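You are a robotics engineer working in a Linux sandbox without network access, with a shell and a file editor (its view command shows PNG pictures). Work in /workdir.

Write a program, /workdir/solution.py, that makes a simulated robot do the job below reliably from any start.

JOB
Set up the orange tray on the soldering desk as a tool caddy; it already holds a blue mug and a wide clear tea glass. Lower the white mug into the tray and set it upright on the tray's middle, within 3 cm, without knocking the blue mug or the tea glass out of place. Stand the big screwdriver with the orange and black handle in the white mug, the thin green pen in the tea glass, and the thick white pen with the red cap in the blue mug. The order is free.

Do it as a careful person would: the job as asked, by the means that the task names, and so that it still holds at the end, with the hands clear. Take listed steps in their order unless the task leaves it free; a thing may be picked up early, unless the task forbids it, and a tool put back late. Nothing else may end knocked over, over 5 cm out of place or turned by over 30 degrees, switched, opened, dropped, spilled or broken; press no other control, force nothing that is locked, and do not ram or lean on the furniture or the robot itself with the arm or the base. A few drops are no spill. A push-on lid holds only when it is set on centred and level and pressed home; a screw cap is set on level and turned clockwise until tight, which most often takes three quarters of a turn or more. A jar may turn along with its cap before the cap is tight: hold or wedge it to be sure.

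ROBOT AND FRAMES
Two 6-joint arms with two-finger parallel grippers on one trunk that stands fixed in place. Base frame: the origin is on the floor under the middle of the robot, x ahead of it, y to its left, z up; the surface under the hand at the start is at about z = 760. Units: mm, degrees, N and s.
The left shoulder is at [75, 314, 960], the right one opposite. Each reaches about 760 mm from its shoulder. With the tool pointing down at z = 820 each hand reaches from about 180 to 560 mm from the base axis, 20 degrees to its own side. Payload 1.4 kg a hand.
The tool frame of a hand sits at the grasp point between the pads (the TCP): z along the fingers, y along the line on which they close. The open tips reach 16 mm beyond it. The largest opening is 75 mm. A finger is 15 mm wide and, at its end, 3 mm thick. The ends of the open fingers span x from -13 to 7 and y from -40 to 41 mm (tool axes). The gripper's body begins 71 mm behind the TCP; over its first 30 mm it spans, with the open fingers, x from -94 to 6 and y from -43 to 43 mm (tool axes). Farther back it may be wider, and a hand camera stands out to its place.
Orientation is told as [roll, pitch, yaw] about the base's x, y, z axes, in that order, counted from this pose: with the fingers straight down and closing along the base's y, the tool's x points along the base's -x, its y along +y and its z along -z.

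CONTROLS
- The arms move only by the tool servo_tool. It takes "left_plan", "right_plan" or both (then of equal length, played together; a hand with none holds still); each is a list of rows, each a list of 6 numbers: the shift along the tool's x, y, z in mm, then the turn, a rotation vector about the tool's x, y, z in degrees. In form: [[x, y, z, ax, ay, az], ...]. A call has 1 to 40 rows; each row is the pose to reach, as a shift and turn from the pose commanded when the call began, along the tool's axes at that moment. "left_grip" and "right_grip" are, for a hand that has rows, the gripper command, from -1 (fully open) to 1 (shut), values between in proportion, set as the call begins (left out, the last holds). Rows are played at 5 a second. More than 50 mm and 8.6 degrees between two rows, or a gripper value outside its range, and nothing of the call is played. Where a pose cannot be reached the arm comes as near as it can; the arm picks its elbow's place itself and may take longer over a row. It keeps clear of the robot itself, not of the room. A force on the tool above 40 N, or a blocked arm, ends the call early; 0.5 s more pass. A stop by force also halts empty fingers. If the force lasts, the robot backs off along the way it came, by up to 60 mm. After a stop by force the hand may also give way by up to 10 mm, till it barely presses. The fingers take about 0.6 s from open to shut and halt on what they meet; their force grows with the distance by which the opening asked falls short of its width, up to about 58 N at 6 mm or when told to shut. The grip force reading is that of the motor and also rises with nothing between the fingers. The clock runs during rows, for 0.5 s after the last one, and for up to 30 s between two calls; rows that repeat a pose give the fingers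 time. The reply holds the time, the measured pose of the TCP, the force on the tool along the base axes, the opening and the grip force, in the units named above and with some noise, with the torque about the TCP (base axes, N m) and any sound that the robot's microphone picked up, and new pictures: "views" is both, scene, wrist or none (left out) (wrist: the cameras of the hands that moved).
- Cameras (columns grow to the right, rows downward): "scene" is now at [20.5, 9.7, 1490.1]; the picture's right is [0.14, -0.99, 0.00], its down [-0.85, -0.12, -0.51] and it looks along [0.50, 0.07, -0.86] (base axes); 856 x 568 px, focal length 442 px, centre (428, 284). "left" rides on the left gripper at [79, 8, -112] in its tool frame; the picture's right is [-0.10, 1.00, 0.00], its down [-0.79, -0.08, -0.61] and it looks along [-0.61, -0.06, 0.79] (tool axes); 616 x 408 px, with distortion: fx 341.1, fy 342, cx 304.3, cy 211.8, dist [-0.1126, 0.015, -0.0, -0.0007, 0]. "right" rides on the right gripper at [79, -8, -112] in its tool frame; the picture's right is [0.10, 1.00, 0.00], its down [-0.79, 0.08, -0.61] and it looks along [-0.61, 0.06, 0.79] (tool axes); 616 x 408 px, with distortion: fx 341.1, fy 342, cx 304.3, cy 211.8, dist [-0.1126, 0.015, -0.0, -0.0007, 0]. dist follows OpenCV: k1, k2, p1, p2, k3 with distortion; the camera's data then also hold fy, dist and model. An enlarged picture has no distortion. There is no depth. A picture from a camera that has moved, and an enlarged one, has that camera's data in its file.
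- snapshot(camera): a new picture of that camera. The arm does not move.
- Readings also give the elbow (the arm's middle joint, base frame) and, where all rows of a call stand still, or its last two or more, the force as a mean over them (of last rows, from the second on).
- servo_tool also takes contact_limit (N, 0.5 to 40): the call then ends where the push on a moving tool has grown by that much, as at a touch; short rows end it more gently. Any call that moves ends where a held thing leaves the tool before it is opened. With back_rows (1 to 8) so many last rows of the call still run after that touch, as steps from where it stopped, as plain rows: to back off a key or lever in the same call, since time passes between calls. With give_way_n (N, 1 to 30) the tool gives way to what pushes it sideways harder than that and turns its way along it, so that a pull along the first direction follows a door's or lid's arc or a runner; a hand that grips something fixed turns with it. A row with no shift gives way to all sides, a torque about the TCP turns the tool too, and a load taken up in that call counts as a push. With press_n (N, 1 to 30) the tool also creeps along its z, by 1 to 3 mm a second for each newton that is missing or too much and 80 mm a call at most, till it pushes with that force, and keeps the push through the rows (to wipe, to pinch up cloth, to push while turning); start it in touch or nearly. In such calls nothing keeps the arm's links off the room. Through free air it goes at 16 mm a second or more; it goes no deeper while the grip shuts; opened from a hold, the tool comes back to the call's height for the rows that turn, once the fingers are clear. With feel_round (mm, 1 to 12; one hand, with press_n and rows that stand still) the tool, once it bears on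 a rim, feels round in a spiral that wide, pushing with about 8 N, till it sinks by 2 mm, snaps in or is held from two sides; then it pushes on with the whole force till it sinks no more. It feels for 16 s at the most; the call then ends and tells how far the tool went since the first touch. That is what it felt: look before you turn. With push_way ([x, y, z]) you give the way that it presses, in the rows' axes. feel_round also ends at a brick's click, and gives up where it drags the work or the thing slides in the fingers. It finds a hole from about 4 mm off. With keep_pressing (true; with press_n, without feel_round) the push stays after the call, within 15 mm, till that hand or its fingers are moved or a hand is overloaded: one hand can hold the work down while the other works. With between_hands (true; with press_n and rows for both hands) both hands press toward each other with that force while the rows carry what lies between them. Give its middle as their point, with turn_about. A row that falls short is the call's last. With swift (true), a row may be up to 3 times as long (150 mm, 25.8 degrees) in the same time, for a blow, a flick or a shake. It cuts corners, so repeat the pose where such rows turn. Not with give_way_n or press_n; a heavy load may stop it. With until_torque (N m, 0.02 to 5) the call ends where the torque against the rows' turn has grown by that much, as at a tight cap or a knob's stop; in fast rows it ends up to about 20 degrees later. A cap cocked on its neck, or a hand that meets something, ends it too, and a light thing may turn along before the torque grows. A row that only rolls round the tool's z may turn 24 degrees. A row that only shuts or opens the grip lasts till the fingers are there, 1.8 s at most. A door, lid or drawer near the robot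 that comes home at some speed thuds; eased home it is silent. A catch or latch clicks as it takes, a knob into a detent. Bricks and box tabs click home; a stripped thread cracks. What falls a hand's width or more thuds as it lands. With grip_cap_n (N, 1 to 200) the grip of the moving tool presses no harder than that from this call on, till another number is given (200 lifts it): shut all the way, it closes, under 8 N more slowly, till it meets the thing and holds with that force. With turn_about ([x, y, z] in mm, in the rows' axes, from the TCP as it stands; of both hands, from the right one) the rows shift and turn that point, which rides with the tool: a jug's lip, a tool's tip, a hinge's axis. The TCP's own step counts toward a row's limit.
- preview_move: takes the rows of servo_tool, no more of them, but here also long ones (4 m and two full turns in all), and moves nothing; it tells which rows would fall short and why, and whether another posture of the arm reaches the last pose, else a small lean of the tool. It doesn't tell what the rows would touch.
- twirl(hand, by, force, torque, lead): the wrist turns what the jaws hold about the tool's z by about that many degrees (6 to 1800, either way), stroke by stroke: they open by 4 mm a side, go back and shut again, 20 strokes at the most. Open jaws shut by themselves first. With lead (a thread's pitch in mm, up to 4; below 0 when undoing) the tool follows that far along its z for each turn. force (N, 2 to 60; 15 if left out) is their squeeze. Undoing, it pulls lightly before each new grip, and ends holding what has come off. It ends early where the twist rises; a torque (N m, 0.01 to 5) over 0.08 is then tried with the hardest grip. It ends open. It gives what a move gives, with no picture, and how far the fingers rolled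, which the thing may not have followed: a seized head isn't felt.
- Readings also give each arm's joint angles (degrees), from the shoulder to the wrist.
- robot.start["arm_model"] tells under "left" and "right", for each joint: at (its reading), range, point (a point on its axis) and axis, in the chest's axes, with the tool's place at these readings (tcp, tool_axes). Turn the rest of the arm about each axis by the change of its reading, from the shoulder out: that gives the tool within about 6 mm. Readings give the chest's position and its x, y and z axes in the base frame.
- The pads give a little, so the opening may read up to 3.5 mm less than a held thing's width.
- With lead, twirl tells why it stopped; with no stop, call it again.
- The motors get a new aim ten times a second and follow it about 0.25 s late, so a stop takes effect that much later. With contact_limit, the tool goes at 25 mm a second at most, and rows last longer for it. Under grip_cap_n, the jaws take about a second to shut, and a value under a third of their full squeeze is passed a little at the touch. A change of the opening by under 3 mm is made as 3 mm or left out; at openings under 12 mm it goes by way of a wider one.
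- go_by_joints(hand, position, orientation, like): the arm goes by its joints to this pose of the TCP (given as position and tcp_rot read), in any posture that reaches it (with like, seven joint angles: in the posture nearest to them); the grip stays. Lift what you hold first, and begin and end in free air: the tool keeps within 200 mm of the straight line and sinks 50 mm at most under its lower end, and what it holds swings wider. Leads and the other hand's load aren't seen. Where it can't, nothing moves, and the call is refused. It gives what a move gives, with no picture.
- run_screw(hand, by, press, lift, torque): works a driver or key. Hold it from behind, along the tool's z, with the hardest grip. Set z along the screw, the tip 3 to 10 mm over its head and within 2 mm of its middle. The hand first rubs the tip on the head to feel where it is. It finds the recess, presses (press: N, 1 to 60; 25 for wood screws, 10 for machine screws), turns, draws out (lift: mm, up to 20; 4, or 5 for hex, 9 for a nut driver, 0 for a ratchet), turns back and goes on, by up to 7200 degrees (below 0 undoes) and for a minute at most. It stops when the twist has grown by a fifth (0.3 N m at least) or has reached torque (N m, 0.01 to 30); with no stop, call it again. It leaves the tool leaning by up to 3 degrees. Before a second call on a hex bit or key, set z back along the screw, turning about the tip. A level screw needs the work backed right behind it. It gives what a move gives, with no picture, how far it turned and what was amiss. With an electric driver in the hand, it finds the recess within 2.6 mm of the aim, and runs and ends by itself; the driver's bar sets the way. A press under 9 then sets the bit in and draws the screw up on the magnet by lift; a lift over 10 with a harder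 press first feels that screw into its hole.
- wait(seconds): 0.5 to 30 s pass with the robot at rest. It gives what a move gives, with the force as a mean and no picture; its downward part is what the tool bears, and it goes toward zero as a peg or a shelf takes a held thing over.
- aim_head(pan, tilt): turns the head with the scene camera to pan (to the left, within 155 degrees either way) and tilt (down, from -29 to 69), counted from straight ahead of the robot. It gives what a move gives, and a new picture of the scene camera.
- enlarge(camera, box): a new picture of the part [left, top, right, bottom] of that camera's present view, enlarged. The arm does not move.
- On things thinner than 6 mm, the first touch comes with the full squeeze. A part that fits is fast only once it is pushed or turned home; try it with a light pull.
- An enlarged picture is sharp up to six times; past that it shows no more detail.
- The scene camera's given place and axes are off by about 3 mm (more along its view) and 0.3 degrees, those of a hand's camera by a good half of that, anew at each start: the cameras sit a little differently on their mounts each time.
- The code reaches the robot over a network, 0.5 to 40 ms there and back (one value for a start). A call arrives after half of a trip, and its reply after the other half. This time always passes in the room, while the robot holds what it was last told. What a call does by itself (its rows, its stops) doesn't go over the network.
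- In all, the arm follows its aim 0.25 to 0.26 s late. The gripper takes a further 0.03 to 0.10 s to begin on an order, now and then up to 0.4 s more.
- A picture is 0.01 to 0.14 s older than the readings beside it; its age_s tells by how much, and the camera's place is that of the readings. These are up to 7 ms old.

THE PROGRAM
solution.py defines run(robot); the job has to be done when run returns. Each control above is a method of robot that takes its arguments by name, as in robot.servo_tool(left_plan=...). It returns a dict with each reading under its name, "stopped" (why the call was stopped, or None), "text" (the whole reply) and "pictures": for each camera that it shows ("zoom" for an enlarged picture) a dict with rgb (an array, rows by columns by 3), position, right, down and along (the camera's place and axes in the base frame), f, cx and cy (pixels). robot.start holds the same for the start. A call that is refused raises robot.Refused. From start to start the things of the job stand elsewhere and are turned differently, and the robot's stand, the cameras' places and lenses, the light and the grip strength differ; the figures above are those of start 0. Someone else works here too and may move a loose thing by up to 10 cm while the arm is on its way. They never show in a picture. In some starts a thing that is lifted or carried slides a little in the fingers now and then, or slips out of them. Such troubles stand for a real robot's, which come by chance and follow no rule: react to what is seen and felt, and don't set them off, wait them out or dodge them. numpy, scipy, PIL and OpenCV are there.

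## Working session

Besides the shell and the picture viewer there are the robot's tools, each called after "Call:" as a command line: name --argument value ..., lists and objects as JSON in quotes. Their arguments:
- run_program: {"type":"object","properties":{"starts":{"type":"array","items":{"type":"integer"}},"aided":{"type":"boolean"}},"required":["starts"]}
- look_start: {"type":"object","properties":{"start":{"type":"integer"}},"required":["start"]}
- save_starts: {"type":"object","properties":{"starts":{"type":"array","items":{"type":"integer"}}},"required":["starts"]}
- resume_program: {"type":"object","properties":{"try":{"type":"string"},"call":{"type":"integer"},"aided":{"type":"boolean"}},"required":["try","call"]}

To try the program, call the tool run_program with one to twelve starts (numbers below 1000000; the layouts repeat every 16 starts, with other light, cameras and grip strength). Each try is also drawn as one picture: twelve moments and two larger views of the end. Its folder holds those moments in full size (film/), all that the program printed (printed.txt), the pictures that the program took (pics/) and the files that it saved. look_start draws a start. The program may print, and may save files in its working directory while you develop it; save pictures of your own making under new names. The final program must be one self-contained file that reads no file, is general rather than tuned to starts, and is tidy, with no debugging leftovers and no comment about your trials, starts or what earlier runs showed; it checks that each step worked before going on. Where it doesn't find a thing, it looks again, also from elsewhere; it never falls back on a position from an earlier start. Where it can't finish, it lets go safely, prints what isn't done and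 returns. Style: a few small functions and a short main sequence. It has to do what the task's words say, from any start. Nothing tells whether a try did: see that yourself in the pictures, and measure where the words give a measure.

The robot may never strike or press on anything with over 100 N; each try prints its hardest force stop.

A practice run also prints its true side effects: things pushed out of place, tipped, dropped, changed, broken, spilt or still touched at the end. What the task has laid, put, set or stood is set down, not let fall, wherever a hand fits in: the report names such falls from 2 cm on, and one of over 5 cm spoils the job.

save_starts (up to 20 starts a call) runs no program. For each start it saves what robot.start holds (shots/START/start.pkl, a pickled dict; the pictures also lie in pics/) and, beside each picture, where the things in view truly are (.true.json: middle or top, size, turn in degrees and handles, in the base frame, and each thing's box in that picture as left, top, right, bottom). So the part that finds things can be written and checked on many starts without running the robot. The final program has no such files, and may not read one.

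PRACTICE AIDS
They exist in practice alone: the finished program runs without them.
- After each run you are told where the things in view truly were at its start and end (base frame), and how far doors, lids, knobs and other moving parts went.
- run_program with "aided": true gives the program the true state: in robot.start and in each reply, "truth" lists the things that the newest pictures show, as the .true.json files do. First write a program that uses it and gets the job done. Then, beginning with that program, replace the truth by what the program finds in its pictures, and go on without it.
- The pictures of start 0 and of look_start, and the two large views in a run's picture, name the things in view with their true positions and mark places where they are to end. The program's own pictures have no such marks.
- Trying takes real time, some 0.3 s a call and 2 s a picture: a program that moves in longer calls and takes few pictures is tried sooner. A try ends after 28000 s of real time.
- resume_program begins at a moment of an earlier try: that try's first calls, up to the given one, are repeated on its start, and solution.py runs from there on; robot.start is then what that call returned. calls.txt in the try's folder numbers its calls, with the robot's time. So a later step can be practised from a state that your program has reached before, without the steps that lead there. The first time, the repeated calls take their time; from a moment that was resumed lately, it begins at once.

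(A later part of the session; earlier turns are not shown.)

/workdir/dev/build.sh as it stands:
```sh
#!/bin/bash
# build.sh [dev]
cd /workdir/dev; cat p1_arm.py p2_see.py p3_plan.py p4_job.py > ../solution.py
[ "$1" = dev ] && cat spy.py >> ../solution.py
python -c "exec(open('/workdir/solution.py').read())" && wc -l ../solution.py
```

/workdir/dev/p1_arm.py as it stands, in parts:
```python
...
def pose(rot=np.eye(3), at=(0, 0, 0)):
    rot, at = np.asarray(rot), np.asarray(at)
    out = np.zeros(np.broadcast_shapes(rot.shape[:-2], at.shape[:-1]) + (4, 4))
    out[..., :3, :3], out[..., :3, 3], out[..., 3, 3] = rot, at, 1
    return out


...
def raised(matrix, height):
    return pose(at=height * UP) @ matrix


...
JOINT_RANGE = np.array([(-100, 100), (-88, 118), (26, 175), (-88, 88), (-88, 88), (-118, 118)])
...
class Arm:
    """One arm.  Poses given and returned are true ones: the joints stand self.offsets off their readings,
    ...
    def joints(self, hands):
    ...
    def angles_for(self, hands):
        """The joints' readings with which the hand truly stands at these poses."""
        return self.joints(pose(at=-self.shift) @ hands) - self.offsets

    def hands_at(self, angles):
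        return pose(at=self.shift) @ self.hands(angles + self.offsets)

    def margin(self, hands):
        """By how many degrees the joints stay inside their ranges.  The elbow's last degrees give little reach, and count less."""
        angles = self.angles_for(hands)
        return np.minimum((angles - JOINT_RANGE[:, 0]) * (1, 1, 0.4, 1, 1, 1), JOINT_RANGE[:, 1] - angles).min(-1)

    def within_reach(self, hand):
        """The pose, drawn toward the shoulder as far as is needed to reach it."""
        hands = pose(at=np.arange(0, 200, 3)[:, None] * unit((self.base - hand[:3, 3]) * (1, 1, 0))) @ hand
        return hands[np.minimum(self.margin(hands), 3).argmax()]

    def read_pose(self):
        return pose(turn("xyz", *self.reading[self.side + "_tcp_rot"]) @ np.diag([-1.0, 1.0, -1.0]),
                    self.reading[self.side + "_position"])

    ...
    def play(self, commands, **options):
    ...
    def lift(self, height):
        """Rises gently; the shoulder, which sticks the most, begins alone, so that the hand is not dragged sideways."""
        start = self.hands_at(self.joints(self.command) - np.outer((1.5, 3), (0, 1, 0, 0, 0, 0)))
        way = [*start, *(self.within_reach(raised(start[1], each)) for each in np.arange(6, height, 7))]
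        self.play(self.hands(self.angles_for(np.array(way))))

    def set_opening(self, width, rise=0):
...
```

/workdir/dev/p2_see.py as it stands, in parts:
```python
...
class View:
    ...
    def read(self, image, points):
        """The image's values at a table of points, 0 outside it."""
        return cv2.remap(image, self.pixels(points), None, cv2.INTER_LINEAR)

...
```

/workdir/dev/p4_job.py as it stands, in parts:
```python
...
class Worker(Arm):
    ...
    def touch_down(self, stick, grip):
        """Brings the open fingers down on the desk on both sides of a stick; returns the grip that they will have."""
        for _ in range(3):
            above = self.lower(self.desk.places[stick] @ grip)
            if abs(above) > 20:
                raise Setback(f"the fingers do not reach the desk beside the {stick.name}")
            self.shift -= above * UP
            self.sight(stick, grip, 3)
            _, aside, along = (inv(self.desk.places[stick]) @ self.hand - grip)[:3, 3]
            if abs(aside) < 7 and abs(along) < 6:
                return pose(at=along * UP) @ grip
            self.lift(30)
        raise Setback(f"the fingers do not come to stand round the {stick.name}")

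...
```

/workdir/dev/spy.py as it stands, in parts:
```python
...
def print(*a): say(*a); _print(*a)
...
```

```bash
cd /workdir; cut -c1-260 runs/019_start13/trace.txt | grep -v '^\[.*survey' | head -70; grep -h 'lower ->' runs/01[6-9]_start*/trace.txt | awk '{print $5}' | sort -n | uniq -c | tr '\n' ';'
```

```text
[10 t27] calibrate left [ 3.9  3.2 -3.1  1.9 -1.5  1.5] err [15.9 14.4 -3.3] ['0.36', '0.38', '0.50']
[10 t27] TAKE white mug left joints [  5.  30. 104.  26. -16.  37.] grip [17. 32. 60.] [ 35. -24. -91.]
[13 t33] sight white mug  shift [ -2.9 -11.5   0. ] turn 0.0 m0.47 dz 1.2
[15 t36] sight white mug  shift [  5.7 -21.1   0. ] turn 0.0 m0.54 dz -3.2
[19 t43] shut -> 8.4
[22 t48] hold white mug 3 in hand [-0.5  0.2  0.3  1.3 -1.  -0.8] shift [  2.3 -21.7  -0.7] 0.23/0.7 0.65/0.8 w 8.4 err [-11.  -3.  -3.]
[25 t53] hold white mug 4 in hand [ 0.4 -0.9  1.6 -1.6  0.3  0.4] shift [ -2.  -11.3  -1.2] 0.26/0.7 0.78/0.8 w 8.4 err [-16.  -1.   3.]
[30 t68] lower -> -4 off [ 1.2 -0.2] rot [-0.9 -0.2  0.7] z 948 [896, 848, 832, 832] F [-1.6, -1.4, 2.1, 2.8]
[30 t68] LET GO joints [-26.  44.  80.  38. -18.  47.] [483.  67. 820.] tilt 25
[40 t96] calibrate right [-1.8  4.  -5.1  2.3  2.2 -3.8] err [14.6  0.1 -2.3] ['0.45', '0.82', '0.61']
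[40 t96] TAKE white pen right joints [ 25.  45. 104.  50. -24. -50.] grip [  9.  -0. 117.] [-87.   0. -50.]
[43 t103] sight white pen  shift [ 3.4 -3.3  0. ] turn -0.8 m0.81 dz 0.1
[46 t106] sight white pen  shift [ 2.7 -5.8  0. ] turn 0.3 m0.83 dz -8.1
[49 t114] lower -> -6 off [-0.1  0. ] rot [0.4 0.4 0. ] z 829 [798, 782, 782] F [2.7, 5.5, 5.2]
[50 t115] sight white pen  shift [ 2.5 -5.6  5.8] turn -0.2 m0.85 dz -2.6
[51 t117] shut -> 16.4
[54 t120] hold white pen 1 in hand [ 0.3 -0.3  0.2 -0.1 -0.6  0.3] shift [-0.7 -5.3  4.8] 0.84/0.7 0.78/0.6 w 16.4 err [-12.   4.  -2.]
[57 t128] hold white pen 1 in hand [ 0.   0.3  0.1  0.2 -0.  -0.6] shift [-2.   2.1 -0.9] 0.73/0.7 0.79/0.7 w 16.4 err [-18.  -3.   4.]
[63 t144] lower -> -5 off [4. 4.] rot [-0.  -3.4 -0.4] z 1007 [959, 912, 894, 893] F [2.0, 2.6, 3.4, 4.0]
[63 t144] LET GO joints [ 45.  43.  85.  -4.  16. -10.] [462. 152. 882.] tilt 58
[71 t159] TAKE green pen right joints [-17.  47.  94.  45.  23.  74.] grip [ 12.  -0. 120.] [-91.   0. -41.]
[74 t172] sight green pen  shift [3.8 4.8 0. ] turn 0.1 m0.91 dz -6.0
[76 t174] sight green pen  shift [5.4 7.4 0. ] turn -0.4 m0.93 dz -6.2
[78 t180] lower -> 16 off [ 2.8 -0.4] rot [-0.9  1.8 -0.5] z 824 [798, 797] F [4.2, 5.8]
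[79 t180] sight green pen  shift [  6.2   4.8 -15.9] turn 0.4 m0.91 dz -21.5
[80 t183] shut -> 0.0
[80 t183] Setback: the fingers missed the green pen
[86 t193] TAKE green pen right joints [ 20.  46.  89.  47.  -6. -68.] grip [12.  0. 30.] [-99.   0.  10.]
[89 t210] sight green pen  shift [3.5 3.3 0. ] turn 0.1 m0.83 dz -5.2
[91 t212] sight green pen  shift [2.5 0.6 0. ] turn -0.6 m0.73 dz -7.6
[94 t220] lower -> -8 off [0.4 0.3] rot [ 0.6  0.3 -1.3] z 831 [798, 779, 779] F [1.9, 4.1, 6.0]
[95 t221] sight green pen  shift [ 1.9 -1.6  8.3] turn -0.4 m0.59 dz -2.4
[96 t223] shut -> 8.4
[99 t226] hold green pen 3 in hand [ 0.2  1.1  0.7 -0.5  1.2  0.3] shift [-0.  -1.7  7.5] 0.70/0.7 0.89/0.6 w 8.4 err [-11.   5.  -2.]
[102 t233] hold green pen 3 in hand [-0.  -0.4  0.2  0.3 -1.1 -0.4] shift [-5.2  1.3 -4.4] 0.64/0.7 0.64/0.8 w 8.4 err [-18.   1.   4.]
[107 t248] lower -> -5 off [0.6 0. ] rot [-0.9 -1.5 -0.5] z 1002 [949, 900, 884, 884] F [2.3, 1.3, 3.5, 4.8]
[107 t248] LET GO joints [ 17.  30. 117. -22.  55. -31.] [468. -46. 875.] tilt 71
[115 t262] TAKE screwdriver right joints [-11.  47.  87.  46.   3.  84.] grip [  1.  -0. 155.] [-99.   0. -10.]
[118 t275] sight screwdriver  shift [8.2 1.6 0. ] turn -0.0 m0.82 dz 0.2
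[121 t279] sight screwdriver  shift [7.9 4.1 0. ] turn -0.3 m0.82 dz -0.5
[124 t286] lower -> -7 off [ 0.6 -0.1] rot [-0.3  0.1 -0.5] z 822 [790, 774, 774] F [2.4, 5.1, 6.0]
[125 t287] sight screwdriver  shift [8.2 6.5 6.9] turn -0.6 m0.66 dz 3.6
[126 t290] shut -> 31.8
[129 t293] hold screwdriver 7 in hand [ 1.2  1.1 -1.1 -0.2 -1.3  2. ] shift [5.  8.7 6.9] 0.54/0.7 0.86/0.6 w 31.8 err [-14.   5.   2.]
[133 t305] hold screwdriver 5 in hand [ 1.2 -0.  -0.  -0.1  1.6 -0.1] shift [-3.9  4.7 -0.5] 0.48/0.7 0.67/0.6 w 31.5 err [-15.  -7.   4.]
[139 t320] lower -> 2 off [0.8 0.6] rot [ 0.3 -2.1 -0.4] z 1026 [976, 940, 917, 916] F [0.6, 2.5, 1.2, 3.6]
[139 t320] LET GO joints [ 35.  37.  89.   5.  43. -34.] [451.  93. 910.] tilt 61
[146 t334] Not in place: nothing
[146 t334] cpu 57 MB 275
      2 -8;      3 -7;      2 -6;      7 -5;      8 -4;      8 -3;     10 -2;     12 -1;      5 0;     21 1;     11 2;     14 3;     12 4;      3 5;      4 6;      1 7;      3 8;      1 9;      1 10;      3 11;      2 12;      1 16;
```

```bash
cd /workdir; ls runs/019_start13/ runs/019_start13/film | head -60; grep -n 'survey' runs/019_start13/trace.txt | cut -c1-330; sed -n 74,82p runs/019_start13/calls.txt | cut -c1-200
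```

```text
runs/019_start13/:
calls.txt
film
film.png
log.pkl
pics
printed.txt
sheet0.jpg
sheet1.jpg
sheet2.jpg
sheet3.jpg
sheet4.jpg
solution.py
trace.txt

runs/019_start13/film:
00_0s.png
01_14s.png
02_43s.png
03_66s.png
04_95s.png
05_117s.png
06_157s.png
07_180s.png
08_220s.png
09_261s.png
10_308s.png
11_335s.png
1:[8 t14] survey  front 305 tra [456,49,775] 0 m0.33|gla [466,-49,809] 0 m0.86|bmug [460,151,810] 0 m0.60|wmug [465,286,810] 0 m0.47|wpen [354,-318,768] 79 m0.83|gpen [454,-262,765] -92 m0.90|scr [518,-255,772] -97 m0.60
11:[38 t82] survey  front 305 tra [456,49,775] 0 m0.34|gla [466,-49,809] 0 m0.86|bmug [460,151,810] 0 m0.58|wmug [448,49,810] -44 m0.78|wpen [354,-318,768] 79 m0.81|gpen [454,-261,765] -92 m0.88|scr [518,-255,772] -97 m0.60
23:[71 t159] survey  front 305 tra [456,49,775] 0 m0.34|gla [466,-49,809] 0 m0.86|bmug [460,151,810] 0 m0.45|wmug [448,49,810] -44 m0.78|wpen [478,161,827] -162 m0.36|gpen [454,-261,765] -92 m0.89|scr [518,-255,772] -97 m0.59
31:[86 t193] survey  front 305 tra [456,53,775] 0 m0.35|wpen [479,161,827] -162 m0.35|gla [466,-49,809] 0 m0.86|bmug [460,151,810] 0 m0.45|wmug [448,49,810] -44 m0.78|gpen [454,-262,765] -92 m0.88|scr [491,-306,772] -95 m0.56
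42:[115 t262] survey  front 305 tra [456,49,775] 0 m0.34|wpen [480,161,828] -161 m0.36|gla [466,-49,809] 0 m0.68|bmug [460,151,810] 0 m0.45|wmug [448,49,810] -40 m0.79|gpen [470,-36,827] -100 m0.70|scr [491,-306,772] -95 m0.56
53:[146 t334] survey  front 305 tra [456,49,775] 0 m0.34|wpen [480,161,829] -161 m0.37|gpen [470,-36,827] -100 m0.70|gla [466,-49,809] 0 m0.68|bmug [460,151,810] 0 m0.25|wmug [448,49,810] -40 m0.55|scr [441,87,891] 86 m0.61
74 171.7 s servo_tool
75 173.5 s servo_tool
76 174.2 s servo_tool
77 177.2 s servo_tool
78 179.5 s servo_tool
79 180.2 s servo_tool
80 182.6 s servo_tool
81 188.5 s servo_tool
82 192.3 s servo_tool
```

View /workdir/runs/019_start13/sheet2.jpg

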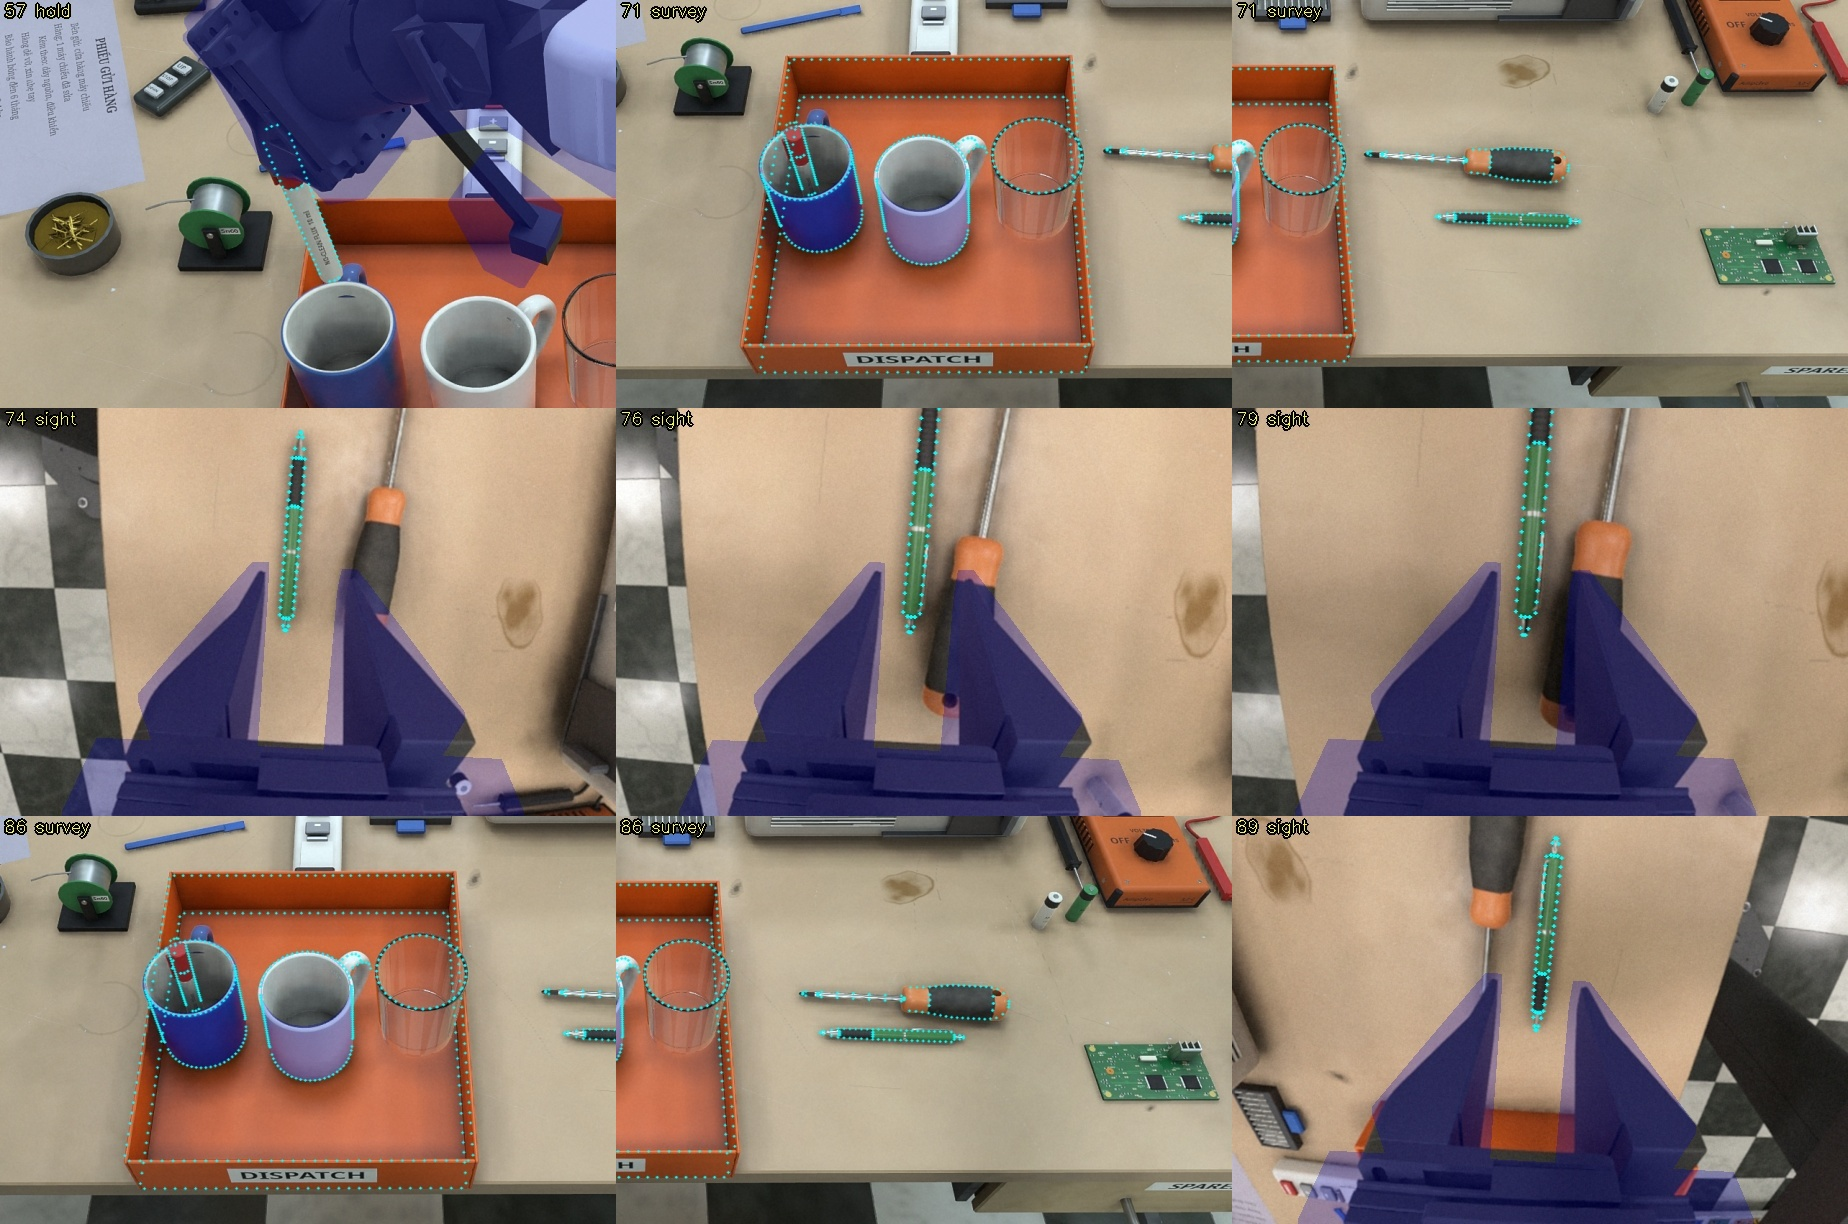

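```bash
cd /workdir; for f in runs/01[6-9]_start*/trace.txt; do awk '/lower ->/{v=$5; getline n; if (n ~ /sight/) printf "%s ", v}' $f; done; echo; for f in runs/01[6-9]_start*/trace.txt; do awk '/lower ->/{v=$5; getline n; if (n !~ /sight/) printf "%s ", v}' $f; done; echo
```

```text
-3 0 -1 1 1 -5 -5 -2 -3 -4 -2 1 -1 4 4 3 3 -4 -4 -1 -3 -4 -1 -2 1 1 1 1 1 1 1 1 -4 -2 1 -7 -7 -6 -4 -3 -1 -2 -2 -1 -1 -2 -1 -1 -2 2 -3 -5 -1 -1 -6 16 -8 -7 -3 -3 1 -5 -8 -5 
3 3 2 -2 4 4 4 3 0 4 -2 4 0 3 2 3 3 5 0 6 3 1 2 1 -1 3 3 2 6 1 3 12 6 1 4 6 8 4 -3 0 4 -4 2 11 12 9 5 11 11 8 5 1 4 3 2 1 8 10 -4 -5 -5 2 3 2 7 4 2 1 2 1 
```

Call:
run_program --starts '[16,17,19,20]'

```text
start 16: the program ran to its end; ended at 370 s after 161 calls; force stops 0; side effects: none; picture: runs/020_start16/film.png
truly, at the start (base frame, mm): mug middle [496.0, 386.0, 807.0], turned 0.0 degrees; dispatch tray top [495.0, 101.0, 763.0], turned -90.0 degrees; pen middle [467.0, -289.0, 765.0], turned 130.0 degrees; tea glass middle [504.0, 2.0, 809.0], turned -90.0 degrees; cross screwdriver middle [581.0, -108.0, 775.0], turned -5.0 degrees; flux pen middle [384.0, -132.0, 767.0], turned -54.0 degrees; mug middle [513.0, 198.0, 810.0], turned 0.0 degrees; cracked ballast board middle [450.0, -450.0, 772.0], turned -90.0 degrees; desk spares drawer middle [488.0, -500.0, 659.0], slid to 0.0 (shut 0.0, open 312.0); new lamp module middle [450.0, -600.0, 790.0], turned -90.0 degrees; white projector lens shutter middle [742.0, -346.0, 815.0], slid to 0.0 (shut 0.0, open 66.0); brass wool pot middle [645.0, 450.0, 769.0], turned -90.0 degrees; multimeter range dial middle [705.0, -520.0, 806.0], turned to 0.0 degrees (shut 0.0, open 120.0); white projector focus dial middle [800.0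, -340.0, 868.0], turned to 0.0 degrees (shut 0.0, open 120.0); soldering iron power switch middle [650.0, 760.0, 788.0], turned to -7.0 degrees (shut -7.0, open 7.0); iron cord switch middle [650.0, 760.0, 772.0], turned -90.0 degrees
truly, at the end (base frame, mm): mug middle [497.0, 86.0, 810.0], turned -45.0 degrees; dispatch tray top [495.0, 101.0, 763.0], turned -90.0 degrees; pen middle [507.0, 13.0, 832.0], turned -93.0 degrees; tea glass middle [504.0, 2.0, 809.0], turned -90.0 degrees; cross screwdriver middle [509.0, 119.0, 864.0], turned -131.0 degrees; flux pen middle [501.0, 202.0, 834.0], turned 16.0 degrees; mug middle [513.0, 198.0, 810.0], turned 0.0 degrees; new lamp module middle [450.0, -600.0, 790.0], turned -90.0 degrees; cracked ballast board middle [450.0, -450.0, 772.0], turned -90.0 degrees; desk spares drawer middle [488.0, -500.0, 659.0], slid to 0.0 (shut 0.0, open 312.0)
truly, parts that move: desk spares drawer slides from 0 (shut) to 312 (open) mm: 0 at the start, 0 to 0 on the way, 0 at the end; white projector lens shutter slides from 0 (shut) to 66 (open) mm: 0 at the start, 0 to 0 on the way, 0 at the end; multimeter range dial turns from 0 (shut) to 120 (open) degrees: 0 at the start, 0 to 0 on the way, 0 at the end; white projector focus dial turns from 0 (shut) to 120 (open) degrees: 0 at the start, 0 to 0 on the way, 0 at the end; soldering iron power switch turns from -7 (shut) to 7 (open) degrees: -7 at the start, -7 to -7 on the way, -7 at the end; white projector lamp cover turns from 0 (shut) to 105 (open) degrees: -0 at the start, -0 to -0 on the way, -0 at the end; air conditioner remote battery lid turns from 0 (shut) to 105 (open) degrees: -0 at the start, -0 to -0 on the way, -0 at the end; solder spool reel turns from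 0 (shut) to 360 (open) degrees: 0 at the start, 0 to 0 on the way, 0 at the end
Setback: row 12 steps farther than a row can; nothing moved
Setback: row 12 steps farther than a row can; nothing moved
Setback: row 12 steps farther than a row can; nothing moved
Not in place: nothing

start 17: the program ran to its end; ended at 310 s after 132 calls; force stops 0; side effects: none; picture: runs/020_start17/film.png
truly, at the start (base frame, mm): mug middle [467.0, 335.0, 807.0], turned 0.0 degrees; dispatch tray top [545.0, 1.0, 763.0], turned -90.0 degrees; pen middle [456.0, -200.0, 765.0], turned 147.0 degrees; tea glass middle [554.0, -98.0, 809.0], turned -90.0 degrees; cross screwdriver middle [638.0, -306.0, 775.0], turned -74.0 degrees; flux pen middle [459.0, -358.0, 767.0], turned -64.0 degrees; mug middle [563.0, 98.0, 810.0], turned 0.0 degrees; cracked ballast board middle [500.0, -550.0, 772.0], turned -90.0 degrees; solder spool reel middle [695.0, 225.0, 800.0], turned to 0.0 degrees (shut 0.0, open 360.0); brass wool pot middle [695.0, 350.0, 769.0], turned -90.0 degrees; solder spool middle [695.0, 235.0, 790.0], turned -90.0 degrees; dispatch tray middle [545.0, 1.0, 790.0], turned -90.0 degrees; flat rechargeable cell middle [690.0, -530.0, 785.0], turned -90.0 degrees; desk spares drawer middle [538.0, -600.0, 659.0], slid to 0.0 (shut 0.0, open 312.0); pry stick middle [794.0, 146.0, 763.0], turned -75.0 degrees; air conditioner remote battery lid middle [716.0, 0.0, 793.0], turned to -0.0 degrees (shut 0.0, open 105.0)
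truly, at the end (base frame, mm): mug middle [552.0, -8.0, 810.0], turned -30.0 degrees; pen middle [551.0, -85.0, 831.0], turned -104.0 degrees; tea glass middle [554.0, -98.0, 809.0], turned -90.0 degrees; cross screwdriver middle [546.0, 16.0, 860.0], turned -132.0 degrees; flux pen middle [558.0, 114.0, 833.0], turned -135.0 degrees; mug middle [563.0, 98.0, 810.0], turned 0.0 degrees; cracked ballast board middle [500.0, -550.0, 772.0], turned -90.0 degrees; new lamp module middle [500.0, -700.0, 790.0], turned -90.0 degrees; desk spares drawer middle [538.0, -600.0, 659.0], slid to 0.0 (shut 0.0, open 312.0)
truly, parts that move: solder spool reel turns from 0 (shut) to 360 (open) degrees: 0 at the start, 0 to 0 on the way, 0 at the end; desk spares drawer slides from 0 (shut) to 312 (open) mm: 0 at the start, 0 to 0 on the way, 0 at the end; air conditioner remote battery lid turns from 0 (shut) to 105 (open) degrees: -0 at the start, -0 to -0 on the way, -0 at the end; air conditioner remote down button slides from 0 (shut) to 3 (open) mm: -0 at the start, -0 to -0 on the way, -0 at the end; shutter key fob down button slides from 0 (shut) to 3 (open) mm: -0 at the start, -0 to -0 on the way, -0 at the end; air conditioner remote up button slides from 0 (shut) to 3 (open) mm: -0 at the start, -0 to -0 on the way, -0 at the end; air conditioner remote power button slides from 0 (shut) to 3 (open) mm: -0 at the start, -0 to -0 on the way, -0 at the end; white projector lens shutter slides from 0 (shut) to 66 (open) mm: 0 at the start, 0 to 0 on the way, 0 at the end
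Not in place: nothing

start 19: the program ran to its end; ended at 313 s after 130 calls; force stops 0; side effects: none; picture: runs/020_start19/film.png
truly, at the start (base frame, mm): mug middle [551.0, 350.0, 807.0], turned 0.0 degrees; dispatch tray top [545.0, 51.0, 763.0], turned -90.0 degrees; pen middle [414.0, -179.0, 765.0], turned 87.0 degrees; tea glass middle [554.0, -48.0, 809.0], turned -90.0 degrees; cross screwdriver middle [598.0, -226.0, 775.0], turned 81.0 degrees; flux pen middle [474.0, -195.0, 767.0], turned -112.0 degrees; mug middle [563.0, 148.0, 810.0], turned 0.0 degrees; cracked ballast board middle [500.0, -500.0, 772.0], turned -90.0 degrees; desk spares drawer middle [538.0, -550.0, 659.0], slid to 0.0 (shut 0.0, open 312.0); new lamp module middle [500.0, -650.0, 790.0], turned -90.0 degrees; dispatch tray middle [545.0, 51.0, 790.0], turned -90.0 degrees; white projector lens shutter middle [792.0, -396.0, 815.0], slid to 0.0 (shut 0.0, open 66.0); brass wool pot middle [695.0, 400.0, 769.0], turned -90.0 degrees; soldering iron power switch middle [700.0, 710.0, 788.0], turned to -7.0 degrees (shut -7.0, open 7.0); iron cord switch middle [700.0, 710.0, 772.0], turned -90.0 degrees
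truly, at the end (base frame, mm): mug middle [550.0, 41.0, 810.0], turned -32.0 degrees; pen middle [558.0, -37.0, 831.0], turned -116.0 degrees; tea glass middle [554.0, -48.0, 809.0], turned -90.0 degrees; cross screwdriver middle [566.0, 60.0, 864.0], turned -154.0 degrees; flux pen middle [555.0, 158.0, 834.0], turned 18.0 degrees; mug middle [563.0, 148.0, 810.0], turned 0.0 degrees; new lamp module middle [500.0, -650.0, 790.0], turned -90.0 degrees; cracked ballast board middle [500.0, -500.0, 772.0], turned -90.0 degrees
truly, parts that move: desk spares drawer slides from 0 (shut) to 312 (open) mm: 0 at the start, 0 to 0 on the way, 0 at the end; white projector lens shutter slides from 0 (shut) to 66 (open) mm: 0 at the start, 0 to 0 on the way, 0 at the end; soldering iron power switch turns from -7 (shut) to 7 (open) degrees: -7 at the start, -7 to -7 on the way, -7 at the end; air conditioner remote battery lid turns from 0 (shut) to 105 (open) degrees: -0 at the start, -0 to -0 on the way, -0 at the end; solder spool reel turns from 0 (shut) to 360 (open) degrees: 0 at the start, 0 to 0 on the way, 0 at the end; air conditioner remote down button slides from 0 (shut) to 3 (open) mm: -0 at the start, -0 to -0 on the way, -0 at the end; shutter key fob down button slides from 0 (shut) to 3 (open) mm: -0 at the start, -0 to -0 on the way, -0 at the end; shutter key fob stop button slides from 0 (shut) to 3 (open) mm: -0 at the start, -0 to -0 on the way, -0 at the end
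Not in place: nothing

start 20: the program ran to its end; ended at 337 s after 142 calls; force stops 0; side effects: none; picture: runs/020_start20/film.png
truly, at the start (base frame, mm): mug middle [521.0, 444.0, 807.0], turned 0.0 degrees; dispatch tray top [495.0, 51.0, 763.0], turned -90.0 degrees; pen middle [459.0, -187.0, 765.0], turned -89.0 degrees; tea glass middle [504.0, -48.0, 809.0], turned -90.0 degrees; cross screwdriver middle [591.0, -295.0, 775.0], turned 71.0 degrees; flux pen middle [454.0, -320.0, 767.0], turned -13.0 degrees; mug middle [513.0, 148.0, 810.0], turned 0.0 degrees; cracked ballast board middle [450.0, -500.0, 772.0], turned -90.0 degrees; desk spares drawer middle [488.0, -550.0, 659.0], slid to 0.0 (shut 0.0, open 312.0); white projector lens shutter middle [742.0, -396.0, 815.0], slid to 0.0 (shut 0.0, open 66.0); brass wool pot middle [645.0, 400.0, 769.0], turned -90.0 degrees; dispatch tray middle [495.0, 51.0, 790.0], turned -90.0 degrees; soldering iron power switch middle [650.0, 710.0, 788.0], turned to -7.0 degrees (shut -7.0, open 7.0); iron cord switch middle [650.0, 710.0, 772.0], turned -90.0 degrees; white projector focus dial middle [800.0, -390.0, 868.0], turned to 0.0 degrees (shut 0.0, open 120.0); multimeter range dial middle [705.0, -570.0, 806.0], turned to 0.0 degrees (shut 0.0, open 120.0)
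truly, at the end (base frame, mm): mug middle [491.0, 37.0, 810.0], turned -127.0 degrees; dispatch tray top [495.0, 51.0, 763.0], turned -90.0 degrees; pen middle [505.0, -35.0, 832.0], turned 86.0 degrees; tea glass middle [504.0, -48.0, 809.0], turned -90.0 degrees; cross screwdriver middle [533.0, 56.0, 864.0], turned -163.0 degrees; flux pen middle [508.0, 165.0, 833.0], turned 53.0 degrees; mug middle [513.0, 148.0, 810.0], turned 0.0 degrees; new lamp module middle [450.0, -650.0, 790.0], turned -90.0 degrees; cracked ballast board middle [450.0, -500.0, 772.0], turned -90.0 degrees; desk spares drawer middle [488.0, -550.0, 659.0], slid to 0.0 (shut 0.0, open 312.0)
truly, parts that move: desk spares drawer slides from 0 (shut) to 312 (open) mm: 0 at the start, 0 to 0 on the way, 0 at the end; white projector lens shutter slides from 0 (shut) to 66 (open) mm: 0 at the start, 0 to 0 on the way, 0 at the end; soldering iron power switch turns from -7 (shut) to 7 (open) degrees: -7 at the start, -7 to -7 on the way, -7 at the end; white projector focus dial turns from 0 (shut) to 120 (open) degrees: 0 at the start, 0 to 0 on the way, 0 at the end; multimeter range dial turns from 0 (shut) to 120 (open) degrees: 0 at the start, 0 to 0 on the way, 0 at the end; white projector lamp cover turns from 0 (shut) to 105 (open) degrees: -0 at the start, -0 to -0 on the way, -0 at the end; air conditioner remote battery lid turns from 0 (shut) to 105 (open) degrees: -0 at the start, -0 to -0 on the way, -0 at the end; solder spool reel turns from 0 (shut) to 360 (open) degrees: 0 at the start, 0 to 0 on the way, 0 at the end
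Setback: the white mug is no longer where it was
Not in place: nothing
```

```bash
cd /workdir; cut -c1-240 runs/020_start16/trace.txt
```

```text
[8 t13] survey  front 340 tra [492,98,775] 0 m0.49|gla [501,0,809] 0 m0.97|bmug [496,197,810] 0 m0.74|wmug [478,384,810] 0 m0.55|wpen [381,-134,768] -53 m0.80|gpen [466,-293,765] -50 m0.83|scr [549,-107,772] 174 m0.72
[10 t26] calibrate left [-0.5  0.4 -0.5  1.1  1.4  0.8] err [-1.5  2.3  0. ] ['0.37', '0.41', '0.53']
[10 t26] TAKE white mug left joints [ 18.  38.  91.  35. -20.  50.] grip [17. 32. 60.] [ 35. -24. -91.]
[13 t32] sight white mug  shift [ 2.2 -4.5 -0. ] turn 0.0 m0.45 dz -2.6
[15 t35] sight white mug  shift [ 1.7 -2.8 -0. ] turn 0.0 m0.44 dz -2.2
[18 t42] shut -> 8.8
[21 t47] hold white mug 5 in hand [ 0.3 -0.7 -0.3  2.3 -0.8 -0.8] shift [-1.7  0.1 -0.3] 0.56/0.7 0.60/0.8 w 8.8 err 
[24 t53] hold white mug 1 in hand [ 0.4  0.  -0.   0.   0.6  0.1] shift [4.5 2.4 0.1] 0.26/0.7 0.67/0.8 w 8.8 err 
[30 t69] lower -> 3 off [0.8 0.2] rot [-1.  -0.9  0.4] z 934 [890, 844, 827, 827] F [-1.7, -1.5, 2.4, 2.5]
[30 t69] LET GO joints [-20.  45.  78.  39. -19.  52.] [519. 112. 825.] tilt 26
[38 t83] survey  front 340 tra [492,98,775] 0 m0.48|gla [501,0,809] 0 m0.97|bmug [496,197,810] 0 m0.73|wmug [486,96,810] -44 m0.93|wpen [381,-135,768] -53 m0.81|gpen [466,-293,765] -50 m0.83|scr [549,-107,772] 174 m0.73
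[40 t98] calibrate right [ 0.5  0.7 -0.9  1.5 -1.7 -1.4] err [-1.1 -3.4 -1.9] ['0.41', '0.81', '0.58']
[40 t98] TAKE white pen right joints [ 9. 44. 95. 47. 11. 62.] grip [  9.  -0. 114.] [-98.   0. -21.]
[43 t108] sight white pen  shift [ 2.5 -1.4  0. ] turn 0.3 m0.81 dz -2.1
[45 t110] sight white pen  shift [ 2.1 -1.2  0. ] turn 0.1 m0.84 dz -5.1
[48 t118] lower -> -1 off [ 0.4 -0.2] rot [-1.2 -0.2  0.5] z 830 [794, 779, 778] F [2.1, 4.3, 6.3]
[49 t119] sight white pen  shift [ 1.5 -2.5  1.2] turn 0.2 m0.82 dz 0.2
[50 t122] shut -> 17.1
[53 t125] hold white pen 4 in hand [ 0.4  0.5  0.2  0.   1.5 -1.1] shift [ 1.8 -3.2  1.2] 0.85/0.7 0.75/0.8 w 17.1 err 
[56 t134] hold white pen 1 in hand [ 0.1 -0.3  0.3  0.1  0.6 -0.2] shift [ 0.6 -0.8 -0.4] 0.26/0.7 0.85/0.3 w 17.1 err 
[61 t149] lower -> 3 off [2.4 3. ] rot [-0.  -3.6 -0.2] z 1013 [959, 908, 894, 894] F [2.6, 2.1, 2.4, 3.7]
[61 t149] LET GO joints [ 48.  52.  82. -28.   1.   3.] [502. 199. 887.] tilt 74
[70 t167] survey  front 340 tra [493,98,775] 0 m0.49|gla [501,0,809] 0 m0.96|bmug [496,197,810] 0 m0.55|wmug [486,96,810] -44 m0.92|wpen [499,197,819] 26 m0.54|gpen [466,-293,765] -50 m0.83|scr [549,-107,772] 174 m0.73
[70 t167] TAKE green pen right joints [-12.  70.  47.  76.  14.  36.] grip [ 13.   1. 119.] [-95.  -7. -31.]
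[73 t180] sight green pen  shift [ 6.5 -2.5  0. ] turn 0.6 m0.93 dz -8.0
[76 t183] sight green pen  shift [5.4 0.1 0. ] turn -0.3 m0.95 dz -5.8
[79 t191] lower -> -1 off [ 0.6 -0.1] rot [-0.4 -0.5 -0.3] z 825 [796, 780, 780] F [1.7, 3.6, 4.7]
[80 t191] sight green pen  shift [ 4.3 -0.9  1.2] turn -0.3 m0.90 dz -6.8
[81 t194] shut -> 10.5
[84 t197] hold green pen 4 in hand [-1.9  0.4  1.  -0.1  2.7 -0.6] shift [ 3.4  0.8 -0.8] 0.87/0.7 0.83/0.8 w 10.5 err 
[87 t207] hold green pen 5 in hand [-0.1 -0.7  1.2  0.3 -1.9  0.2] shift [ 0.5 -5.1  0.7] 0.77/0.7 0.67/0.7 w 10.5 err 
[92 t221] lower -> 5 off [0.9 1.9] rot [-0.1 -2.2 -2.1] z 1018 [968, 919, 898, 898] F [0.9, 1.8, 2.8, 5.1]
[92 t221] LET GO joints [ 23.  39.  87.  14.  49. -42.] [503.   3. 892.] tilt 60
[99 t234] survey  front 340 tra [492,99,775] 0 m0.48|wpen [498,197,819] 26 m0.61|gla [501,0,809] 0 m0.82|bmug [496,197,810] 0 m0.57|wmug [486,96,810] -44 m0.90|gpen [507,13,830] 91 m0.72|scr [549,-107,772] 174 m0.73
[99 t234] TAKE screwdriver right joints [16. 64. 53. 54. 13. 24.] grip [  9.  -3. 156.] [-96.  27. -10.]
[102 t250] sight screwdriver  shift [ 3.6 -2.3  0. ] turn 0.1 m0.70 dz -5.6
[104 t253] sight screwdriver  shift [ 4.1 -3.3  0. ] turn 0.3 m0.70 dz -3.8
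[107 t260] lower -> 1 off [0.4 0.3] rot [-0.5 -0.4  0.3] z 832 [796, 787, 787] F [1.6, 4.6, 4.5]
[108 t261] sight screwdriver  shift [ 1.5 -2.8 -1. ] turn -0.1 m0.58 dz -3.9
[109 t264] shut -> 32.9
[112 t267] hold screwdriver 6 in hand [ 0.8  0.2  0.3 -0.3  1.9 -0.7] shift [ 2.8 -3.4 -0.2] 0.49/1.0 0.76/0.3 w 32.9 err 
[115 t274] hold screwdriver 7 in hand [ 0.3 -0.1  0.   0.  -2.4  0.7] shift [1.5 1.6 1.4] 0.58/0.9 0.89/0.6 w 32.9 err 
[120 t285] lower -> -1 off [1.4 0.3] rot [ 0.1 -0.1 -0.1] z 828 [794, 782, 782] F [1.6, 3.6, 4.8]
[120 t285] LET GO joints [  7.  51.  79.  66.   2. -92.] [ 448. -287.  784.] tilt 16
[122 t289] Setback: row 12 steps farther than a row can; nothing moved
[122 t289] Setback: row 12 steps farther than a row can; nothing moved
[122 t289] Setback: row 12 steps farther than a row can; nothing moved
[126 t290] survey  front 340 tra [492,99,775] 0 m0.48|wpen [498,197,819] 27 m0.62|gpen [507,13,830] 90 m0.73|gla [501,0,809] 0 m0.81|bmug [496,197,810] 0 m0.57|wmug [486,96,810] -44 m0.88|scr [443,-265,772] -81 m0.71
[126 t290] TAKE screwdriver right joints [-6. 41. 98. 41.  3. 75.] grip [  1.  -0. 155.] [-99.   0. -10.]
[130 t310] sight screwdriver  shift [1.7 1.2 0. ] turn 0.1 m0.83 dz 0.3
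[133 t313] sight screwdriver  shift [1.4 0.6 0. ] turn 0.3 m0.86 dz -0.7
[136 t321] lower -> 1 off [ 0.6 -0.2] rot [-0.2  0.1  0.4] z 818 [791, 777, 777] F [0.9, 3.8, 5.7]
[137 t322] sight screwdriver  shift [ 1.  -1.6 -0.5] turn 0.1 m0.66 dz -1.6
[138 t324] shut -> 32.9
[141 t327] hold screwdriver 9 in hand [-0.6  0.3  0.3 -0.3 -1.6  2.5] shift [ 1.9 -1.8  0.1] 0.55/0.7 0.89/0.6 w 32.9 err 
[144 t338] hold screwdriver 9 in hand [ 0.7 -1.1  0.4  0.2  3.5  0.2] shift [-2.  -1.5 -1.4] 0.56/0.7 0.67/0.5 w 32.5 err 
[150 t354] lower -> 8 off [2.1 1.8] rot [-0.3 -3.7 -1.1] z 1045 [994, 957, 933, 932] F [-1.1, 0.8, 0.6, 2.4]
[150 t354] LET GO joints [ 38.  40.  90. -19.  20.  -6.] [511. 123. 925.] tilt 70
[158 t369] survey  front 340 tra [493,99,775] 0 m0.48|wpen [516,205,827] -160 m0.58|gpen [507,13,830] 91 m0.73|gla [501,0,809] 0 m0.82|bmug [496,197,810] 0 m0.57|wmug [486,96,810] -44 m0.77|scr [523,134,882] 47 m0.81
[158 t369] Not in place: nothing
[158 t369] cpu 63 MB 280
```

View /workdir/runs/020_start16/film.png

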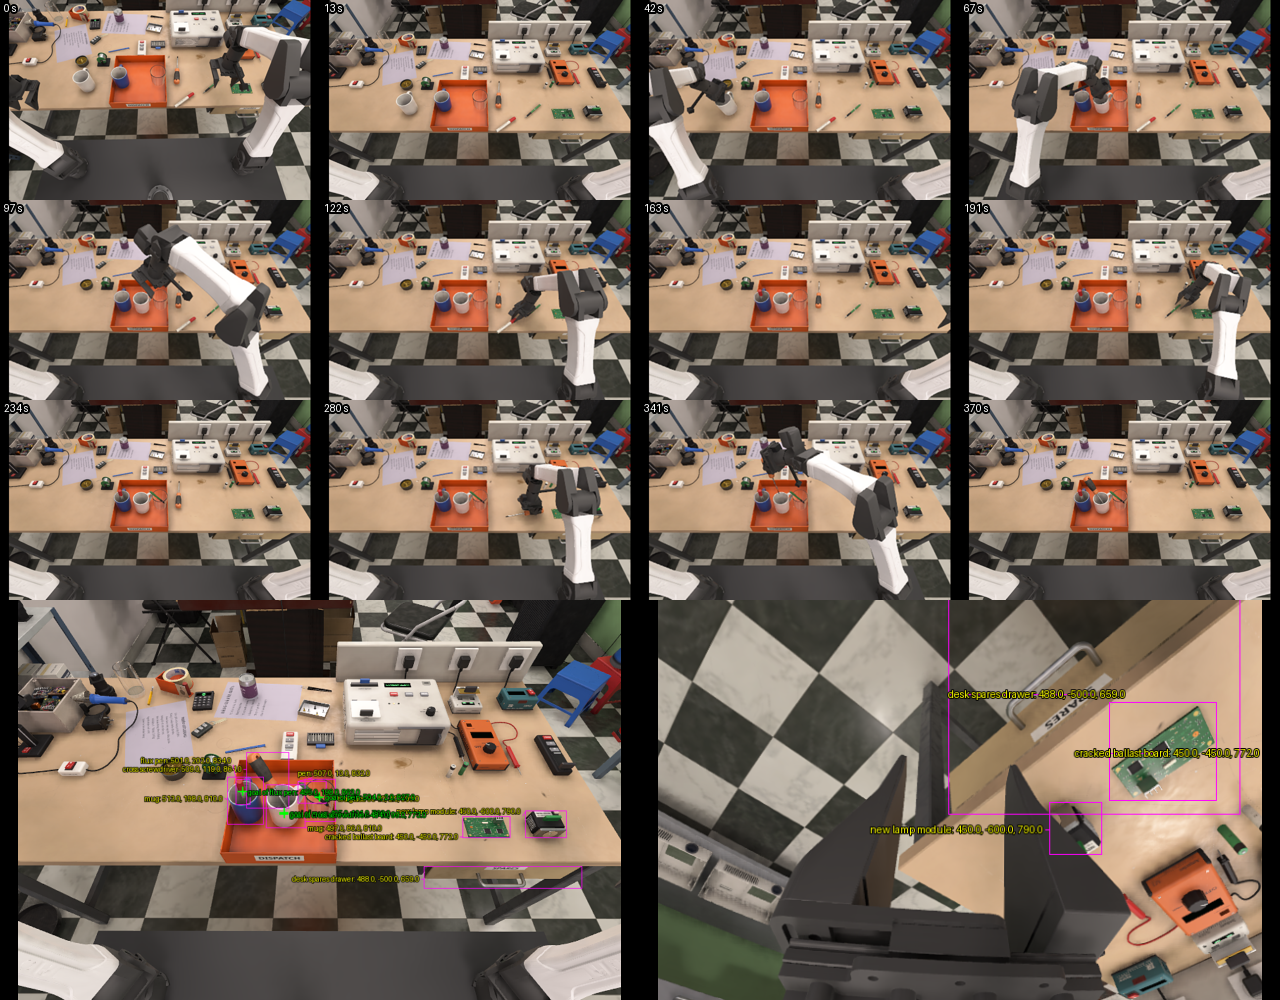

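```bash
cd /workdir/dev; cat > t21.py <<'E'
import pickle, numpy as np
exec(open('p1_arm.py').read())
np.set_printoptions(precision=1, suppress=True, linewidth=200)
LOG, CASES = pickle.load(open('../runs/020_start16/log.pkl','rb'))
class R: pass
r=R(); r.start=pickle.load(open('../shots/0/start.pkl','rb'))
arm=Arm(r,'right'); arm.reading=LOG[121][2]; arm.command=arm.read_pose(); arm.offsets=np.array([ 0.5,0.7,-0.9,1.5,-1.7,-1.4])
print(arm.joints(arm.command))
for h in range(0,120,7):
    w=arm.within_reach(raised(arm.hand,h)); print(h, w[:3,3], arm.angles_for(w), arm.margin(w).round(1))
E
OPENBLAS_NUM_THREADS=1 python t21.py
```

```text
[  6.9  41.2  73.7  78.6   3.5 -90.3]
0 [ 445.3 -289.4  874.6] [  6.9  41.2  73.7  78.6   3.5 -90.3] 9.4
7 [ 445.3 -289.4  881.6] [  6.9  40.9  72.6  80.    3.5 -90.3] 8.0
14 [ 445.3 -289.4  888.6] [  6.9  40.6  71.5  81.4   3.5 -90.3] 6.6
21 [ 445.3 -289.4  895.6] [  6.9  40.4  70.3  82.8   3.5 -90.3] 5.2
28 [ 445.3 -289.4  902.6] [  6.9  40.2  69.   84.3   3.5 -90.3] 3.7
35 [ 439.3 -289.6  909.6] [  6.9  38.4  70.3  84.7   3.6 -90.2] 3.3
42 [ 430.3 -289.9  916.6] [  7.1  36.   72.8  84.7   3.6 -90.1] 3.3
49 [ 421.3 -290.1  923.6] [  7.2  33.6  75.1  84.8   3.6 -89.9] 3.2
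56 [ 409.3 -290.5  930.6] [  7.4  30.5  78.3  84.7   3.7 -89.8] 3.3
63 [ 397.3 -290.8  937.6] [  7.6  27.5  81.2  84.7   3.7 -89.6] 3.3
70 [ 385.3 -291.1  944.6] [  7.8  24.6  83.9  84.9   3.8 -89.4] 3.1
77 [ 367.3 -291.6  951.6] [  8.1  20.4  88.3  84.8   3.9 -89. ] 3.2
84 [ 349.3 -292.1  958.6] [  8.5  16.3  92.2  84.9   4.  -88.7] 3.1
91 [ 322.3 -292.9  965.6] [  9.2  10.3  98.1  85.    4.1 -88. ] 3.0
98 [ 268.3 -294.4  972.6] [ 10.9  -1.4 109.3  85.4   4.6 -86.3] 2.6
105 [ 271.3 -294.3  979.6] [ 10.8  -0.9 107.2  87.    4.5 -86.4] 1.0
112 [ 271.3 -294.3  986.6] [ 10.8  -0.9 105.6  88.6   4.5 -86.4] -0.6
119 [ 271.3 -294.3  993.6] [ 10.8  -0.9 104.   90.2   4.5 -86.4] -2.2
```

```bash
cd /workdir/dev; python - <<'E'
s=open('p1_arm.py').read()
s=s.replace('''    def within_reach(self, hand):
        """The pose, drawn toward the shoulder as far as is needed to reach it."""
        hands = pose(at=np.arange(0, 200, 3)[:, None]''','''    def within_reach(self, hand, most=200):
        """The pose, drawn toward the shoulder as far as is needed to reach it."""
        hands = pose(at=np.arange(0, most, 2)[:, None]''')
s=s.replace('''        start = self.hands_at(self.joints(self.command) - np.outer((1.5, 3), (0, 1, 0, 0, 0, 0)))
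        way = [*start, *(self.within_reach(raised(start[1], each)) for each in np.arange(6, height, 7))]
        self.play(self.hands(self.angles_for(np.array(way))))
''','''        way = list(self.hands_at(self.joints(self.command) - np.outer((1.5, 3), (0, 1, 0, 0, 0, 0))))
        for _ in range(int(height / 7)):
            way.append(self.within_reach(raised(way[-1], 7), most=5))
        self.play(self.hands(np.clip(self.angles_for(np.array(way)), *JOINT_RANGE.T)))
''')
open('p1_arm.py','w').write(s)
s=open('p4_job.py').read()
s=s.replace("if abs(above) > 20:","if not -20 < above < 12:")
open('p4_job.py','w').write(s)
E
cat >> t21.py <<'E'
arm.play=lambda c: print(np.c_[c[:,:3,3], arm.joints(c)])
arm.lift(120)
E
OPENBLAS_NUM_THREADS=1 python t21.py | tail -20; ./build.sh dev; rm -f trace.txt ../trace.txt
```

```text
119 [ 269.3 -294.4  993.6] [ 10.9  -1.3 104.5  90.2   4.6 -86.4] -2.2
[[ 448.3 -287.4  883.4    6.9   39.7   73.7   78.6    3.5  -90.3]
 [ 450.2 -287.2  893.     6.9   38.2   73.7   78.6    3.5  -90.3]
 [ 450.2 -287.2  900.     6.9   38.    72.5   80.     3.5  -90.3]
 [ 450.2 -287.2  907.     6.9   37.8   71.2   81.5    3.5  -90.3]
 [ 450.2 -287.2  914.     6.9   37.7   69.8   83.     3.5  -90.3]
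 [ 450.3 -287.2  921.     6.9   37.6   68.4   84.6    3.5  -90.3]
 [ 446.2 -287.3  927.9    6.9   36.5   68.6   85.4    3.5  -90.2]
 [ 442.2 -287.4  934.9    7.    35.4   68.8   86.3    3.6  -90.2]
 [ 438.2 -287.5  941.8    7.    34.3   68.9   87.3    3.6  -90.1]
 [ 435.3 -287.4  948.6    7.1   33.3   68.9   88.     3.6  -90.1]
 [ 435.5 -287.   954.8    7.1   32.3   68.9   88.     3.6  -90. ]
 [ 435.8 -286.5  961.1    7.2   31.3   68.8   88.     3.6  -89.9]
 [ 436.3 -286.   967.4    7.3   30.4   68.6   88.     3.6  -89.9]
 [ 437.  -285.4  973.9    7.3   29.5   68.4   88.     3.6  -89.8]
 [ 437.8 -284.9  980.4    7.4   28.7   68.1   88.     3.6  -89.8]
 [ 438.8 -284.3  986.9    7.5   27.9   67.7   88.     3.7  -89.7]
 [ 439.9 -283.6  993.6    7.5   27.1   67.3   88.     3.7  -89.6]
 [ 441.1 -283.  1000.4    7.6   26.4   66.7   88.     3.7  -89.6]
 [ 442.5 -282.3 1007.3    7.7   25.7   66.1   88.     3.7  -89.5]]
1055 ../solution.py
```

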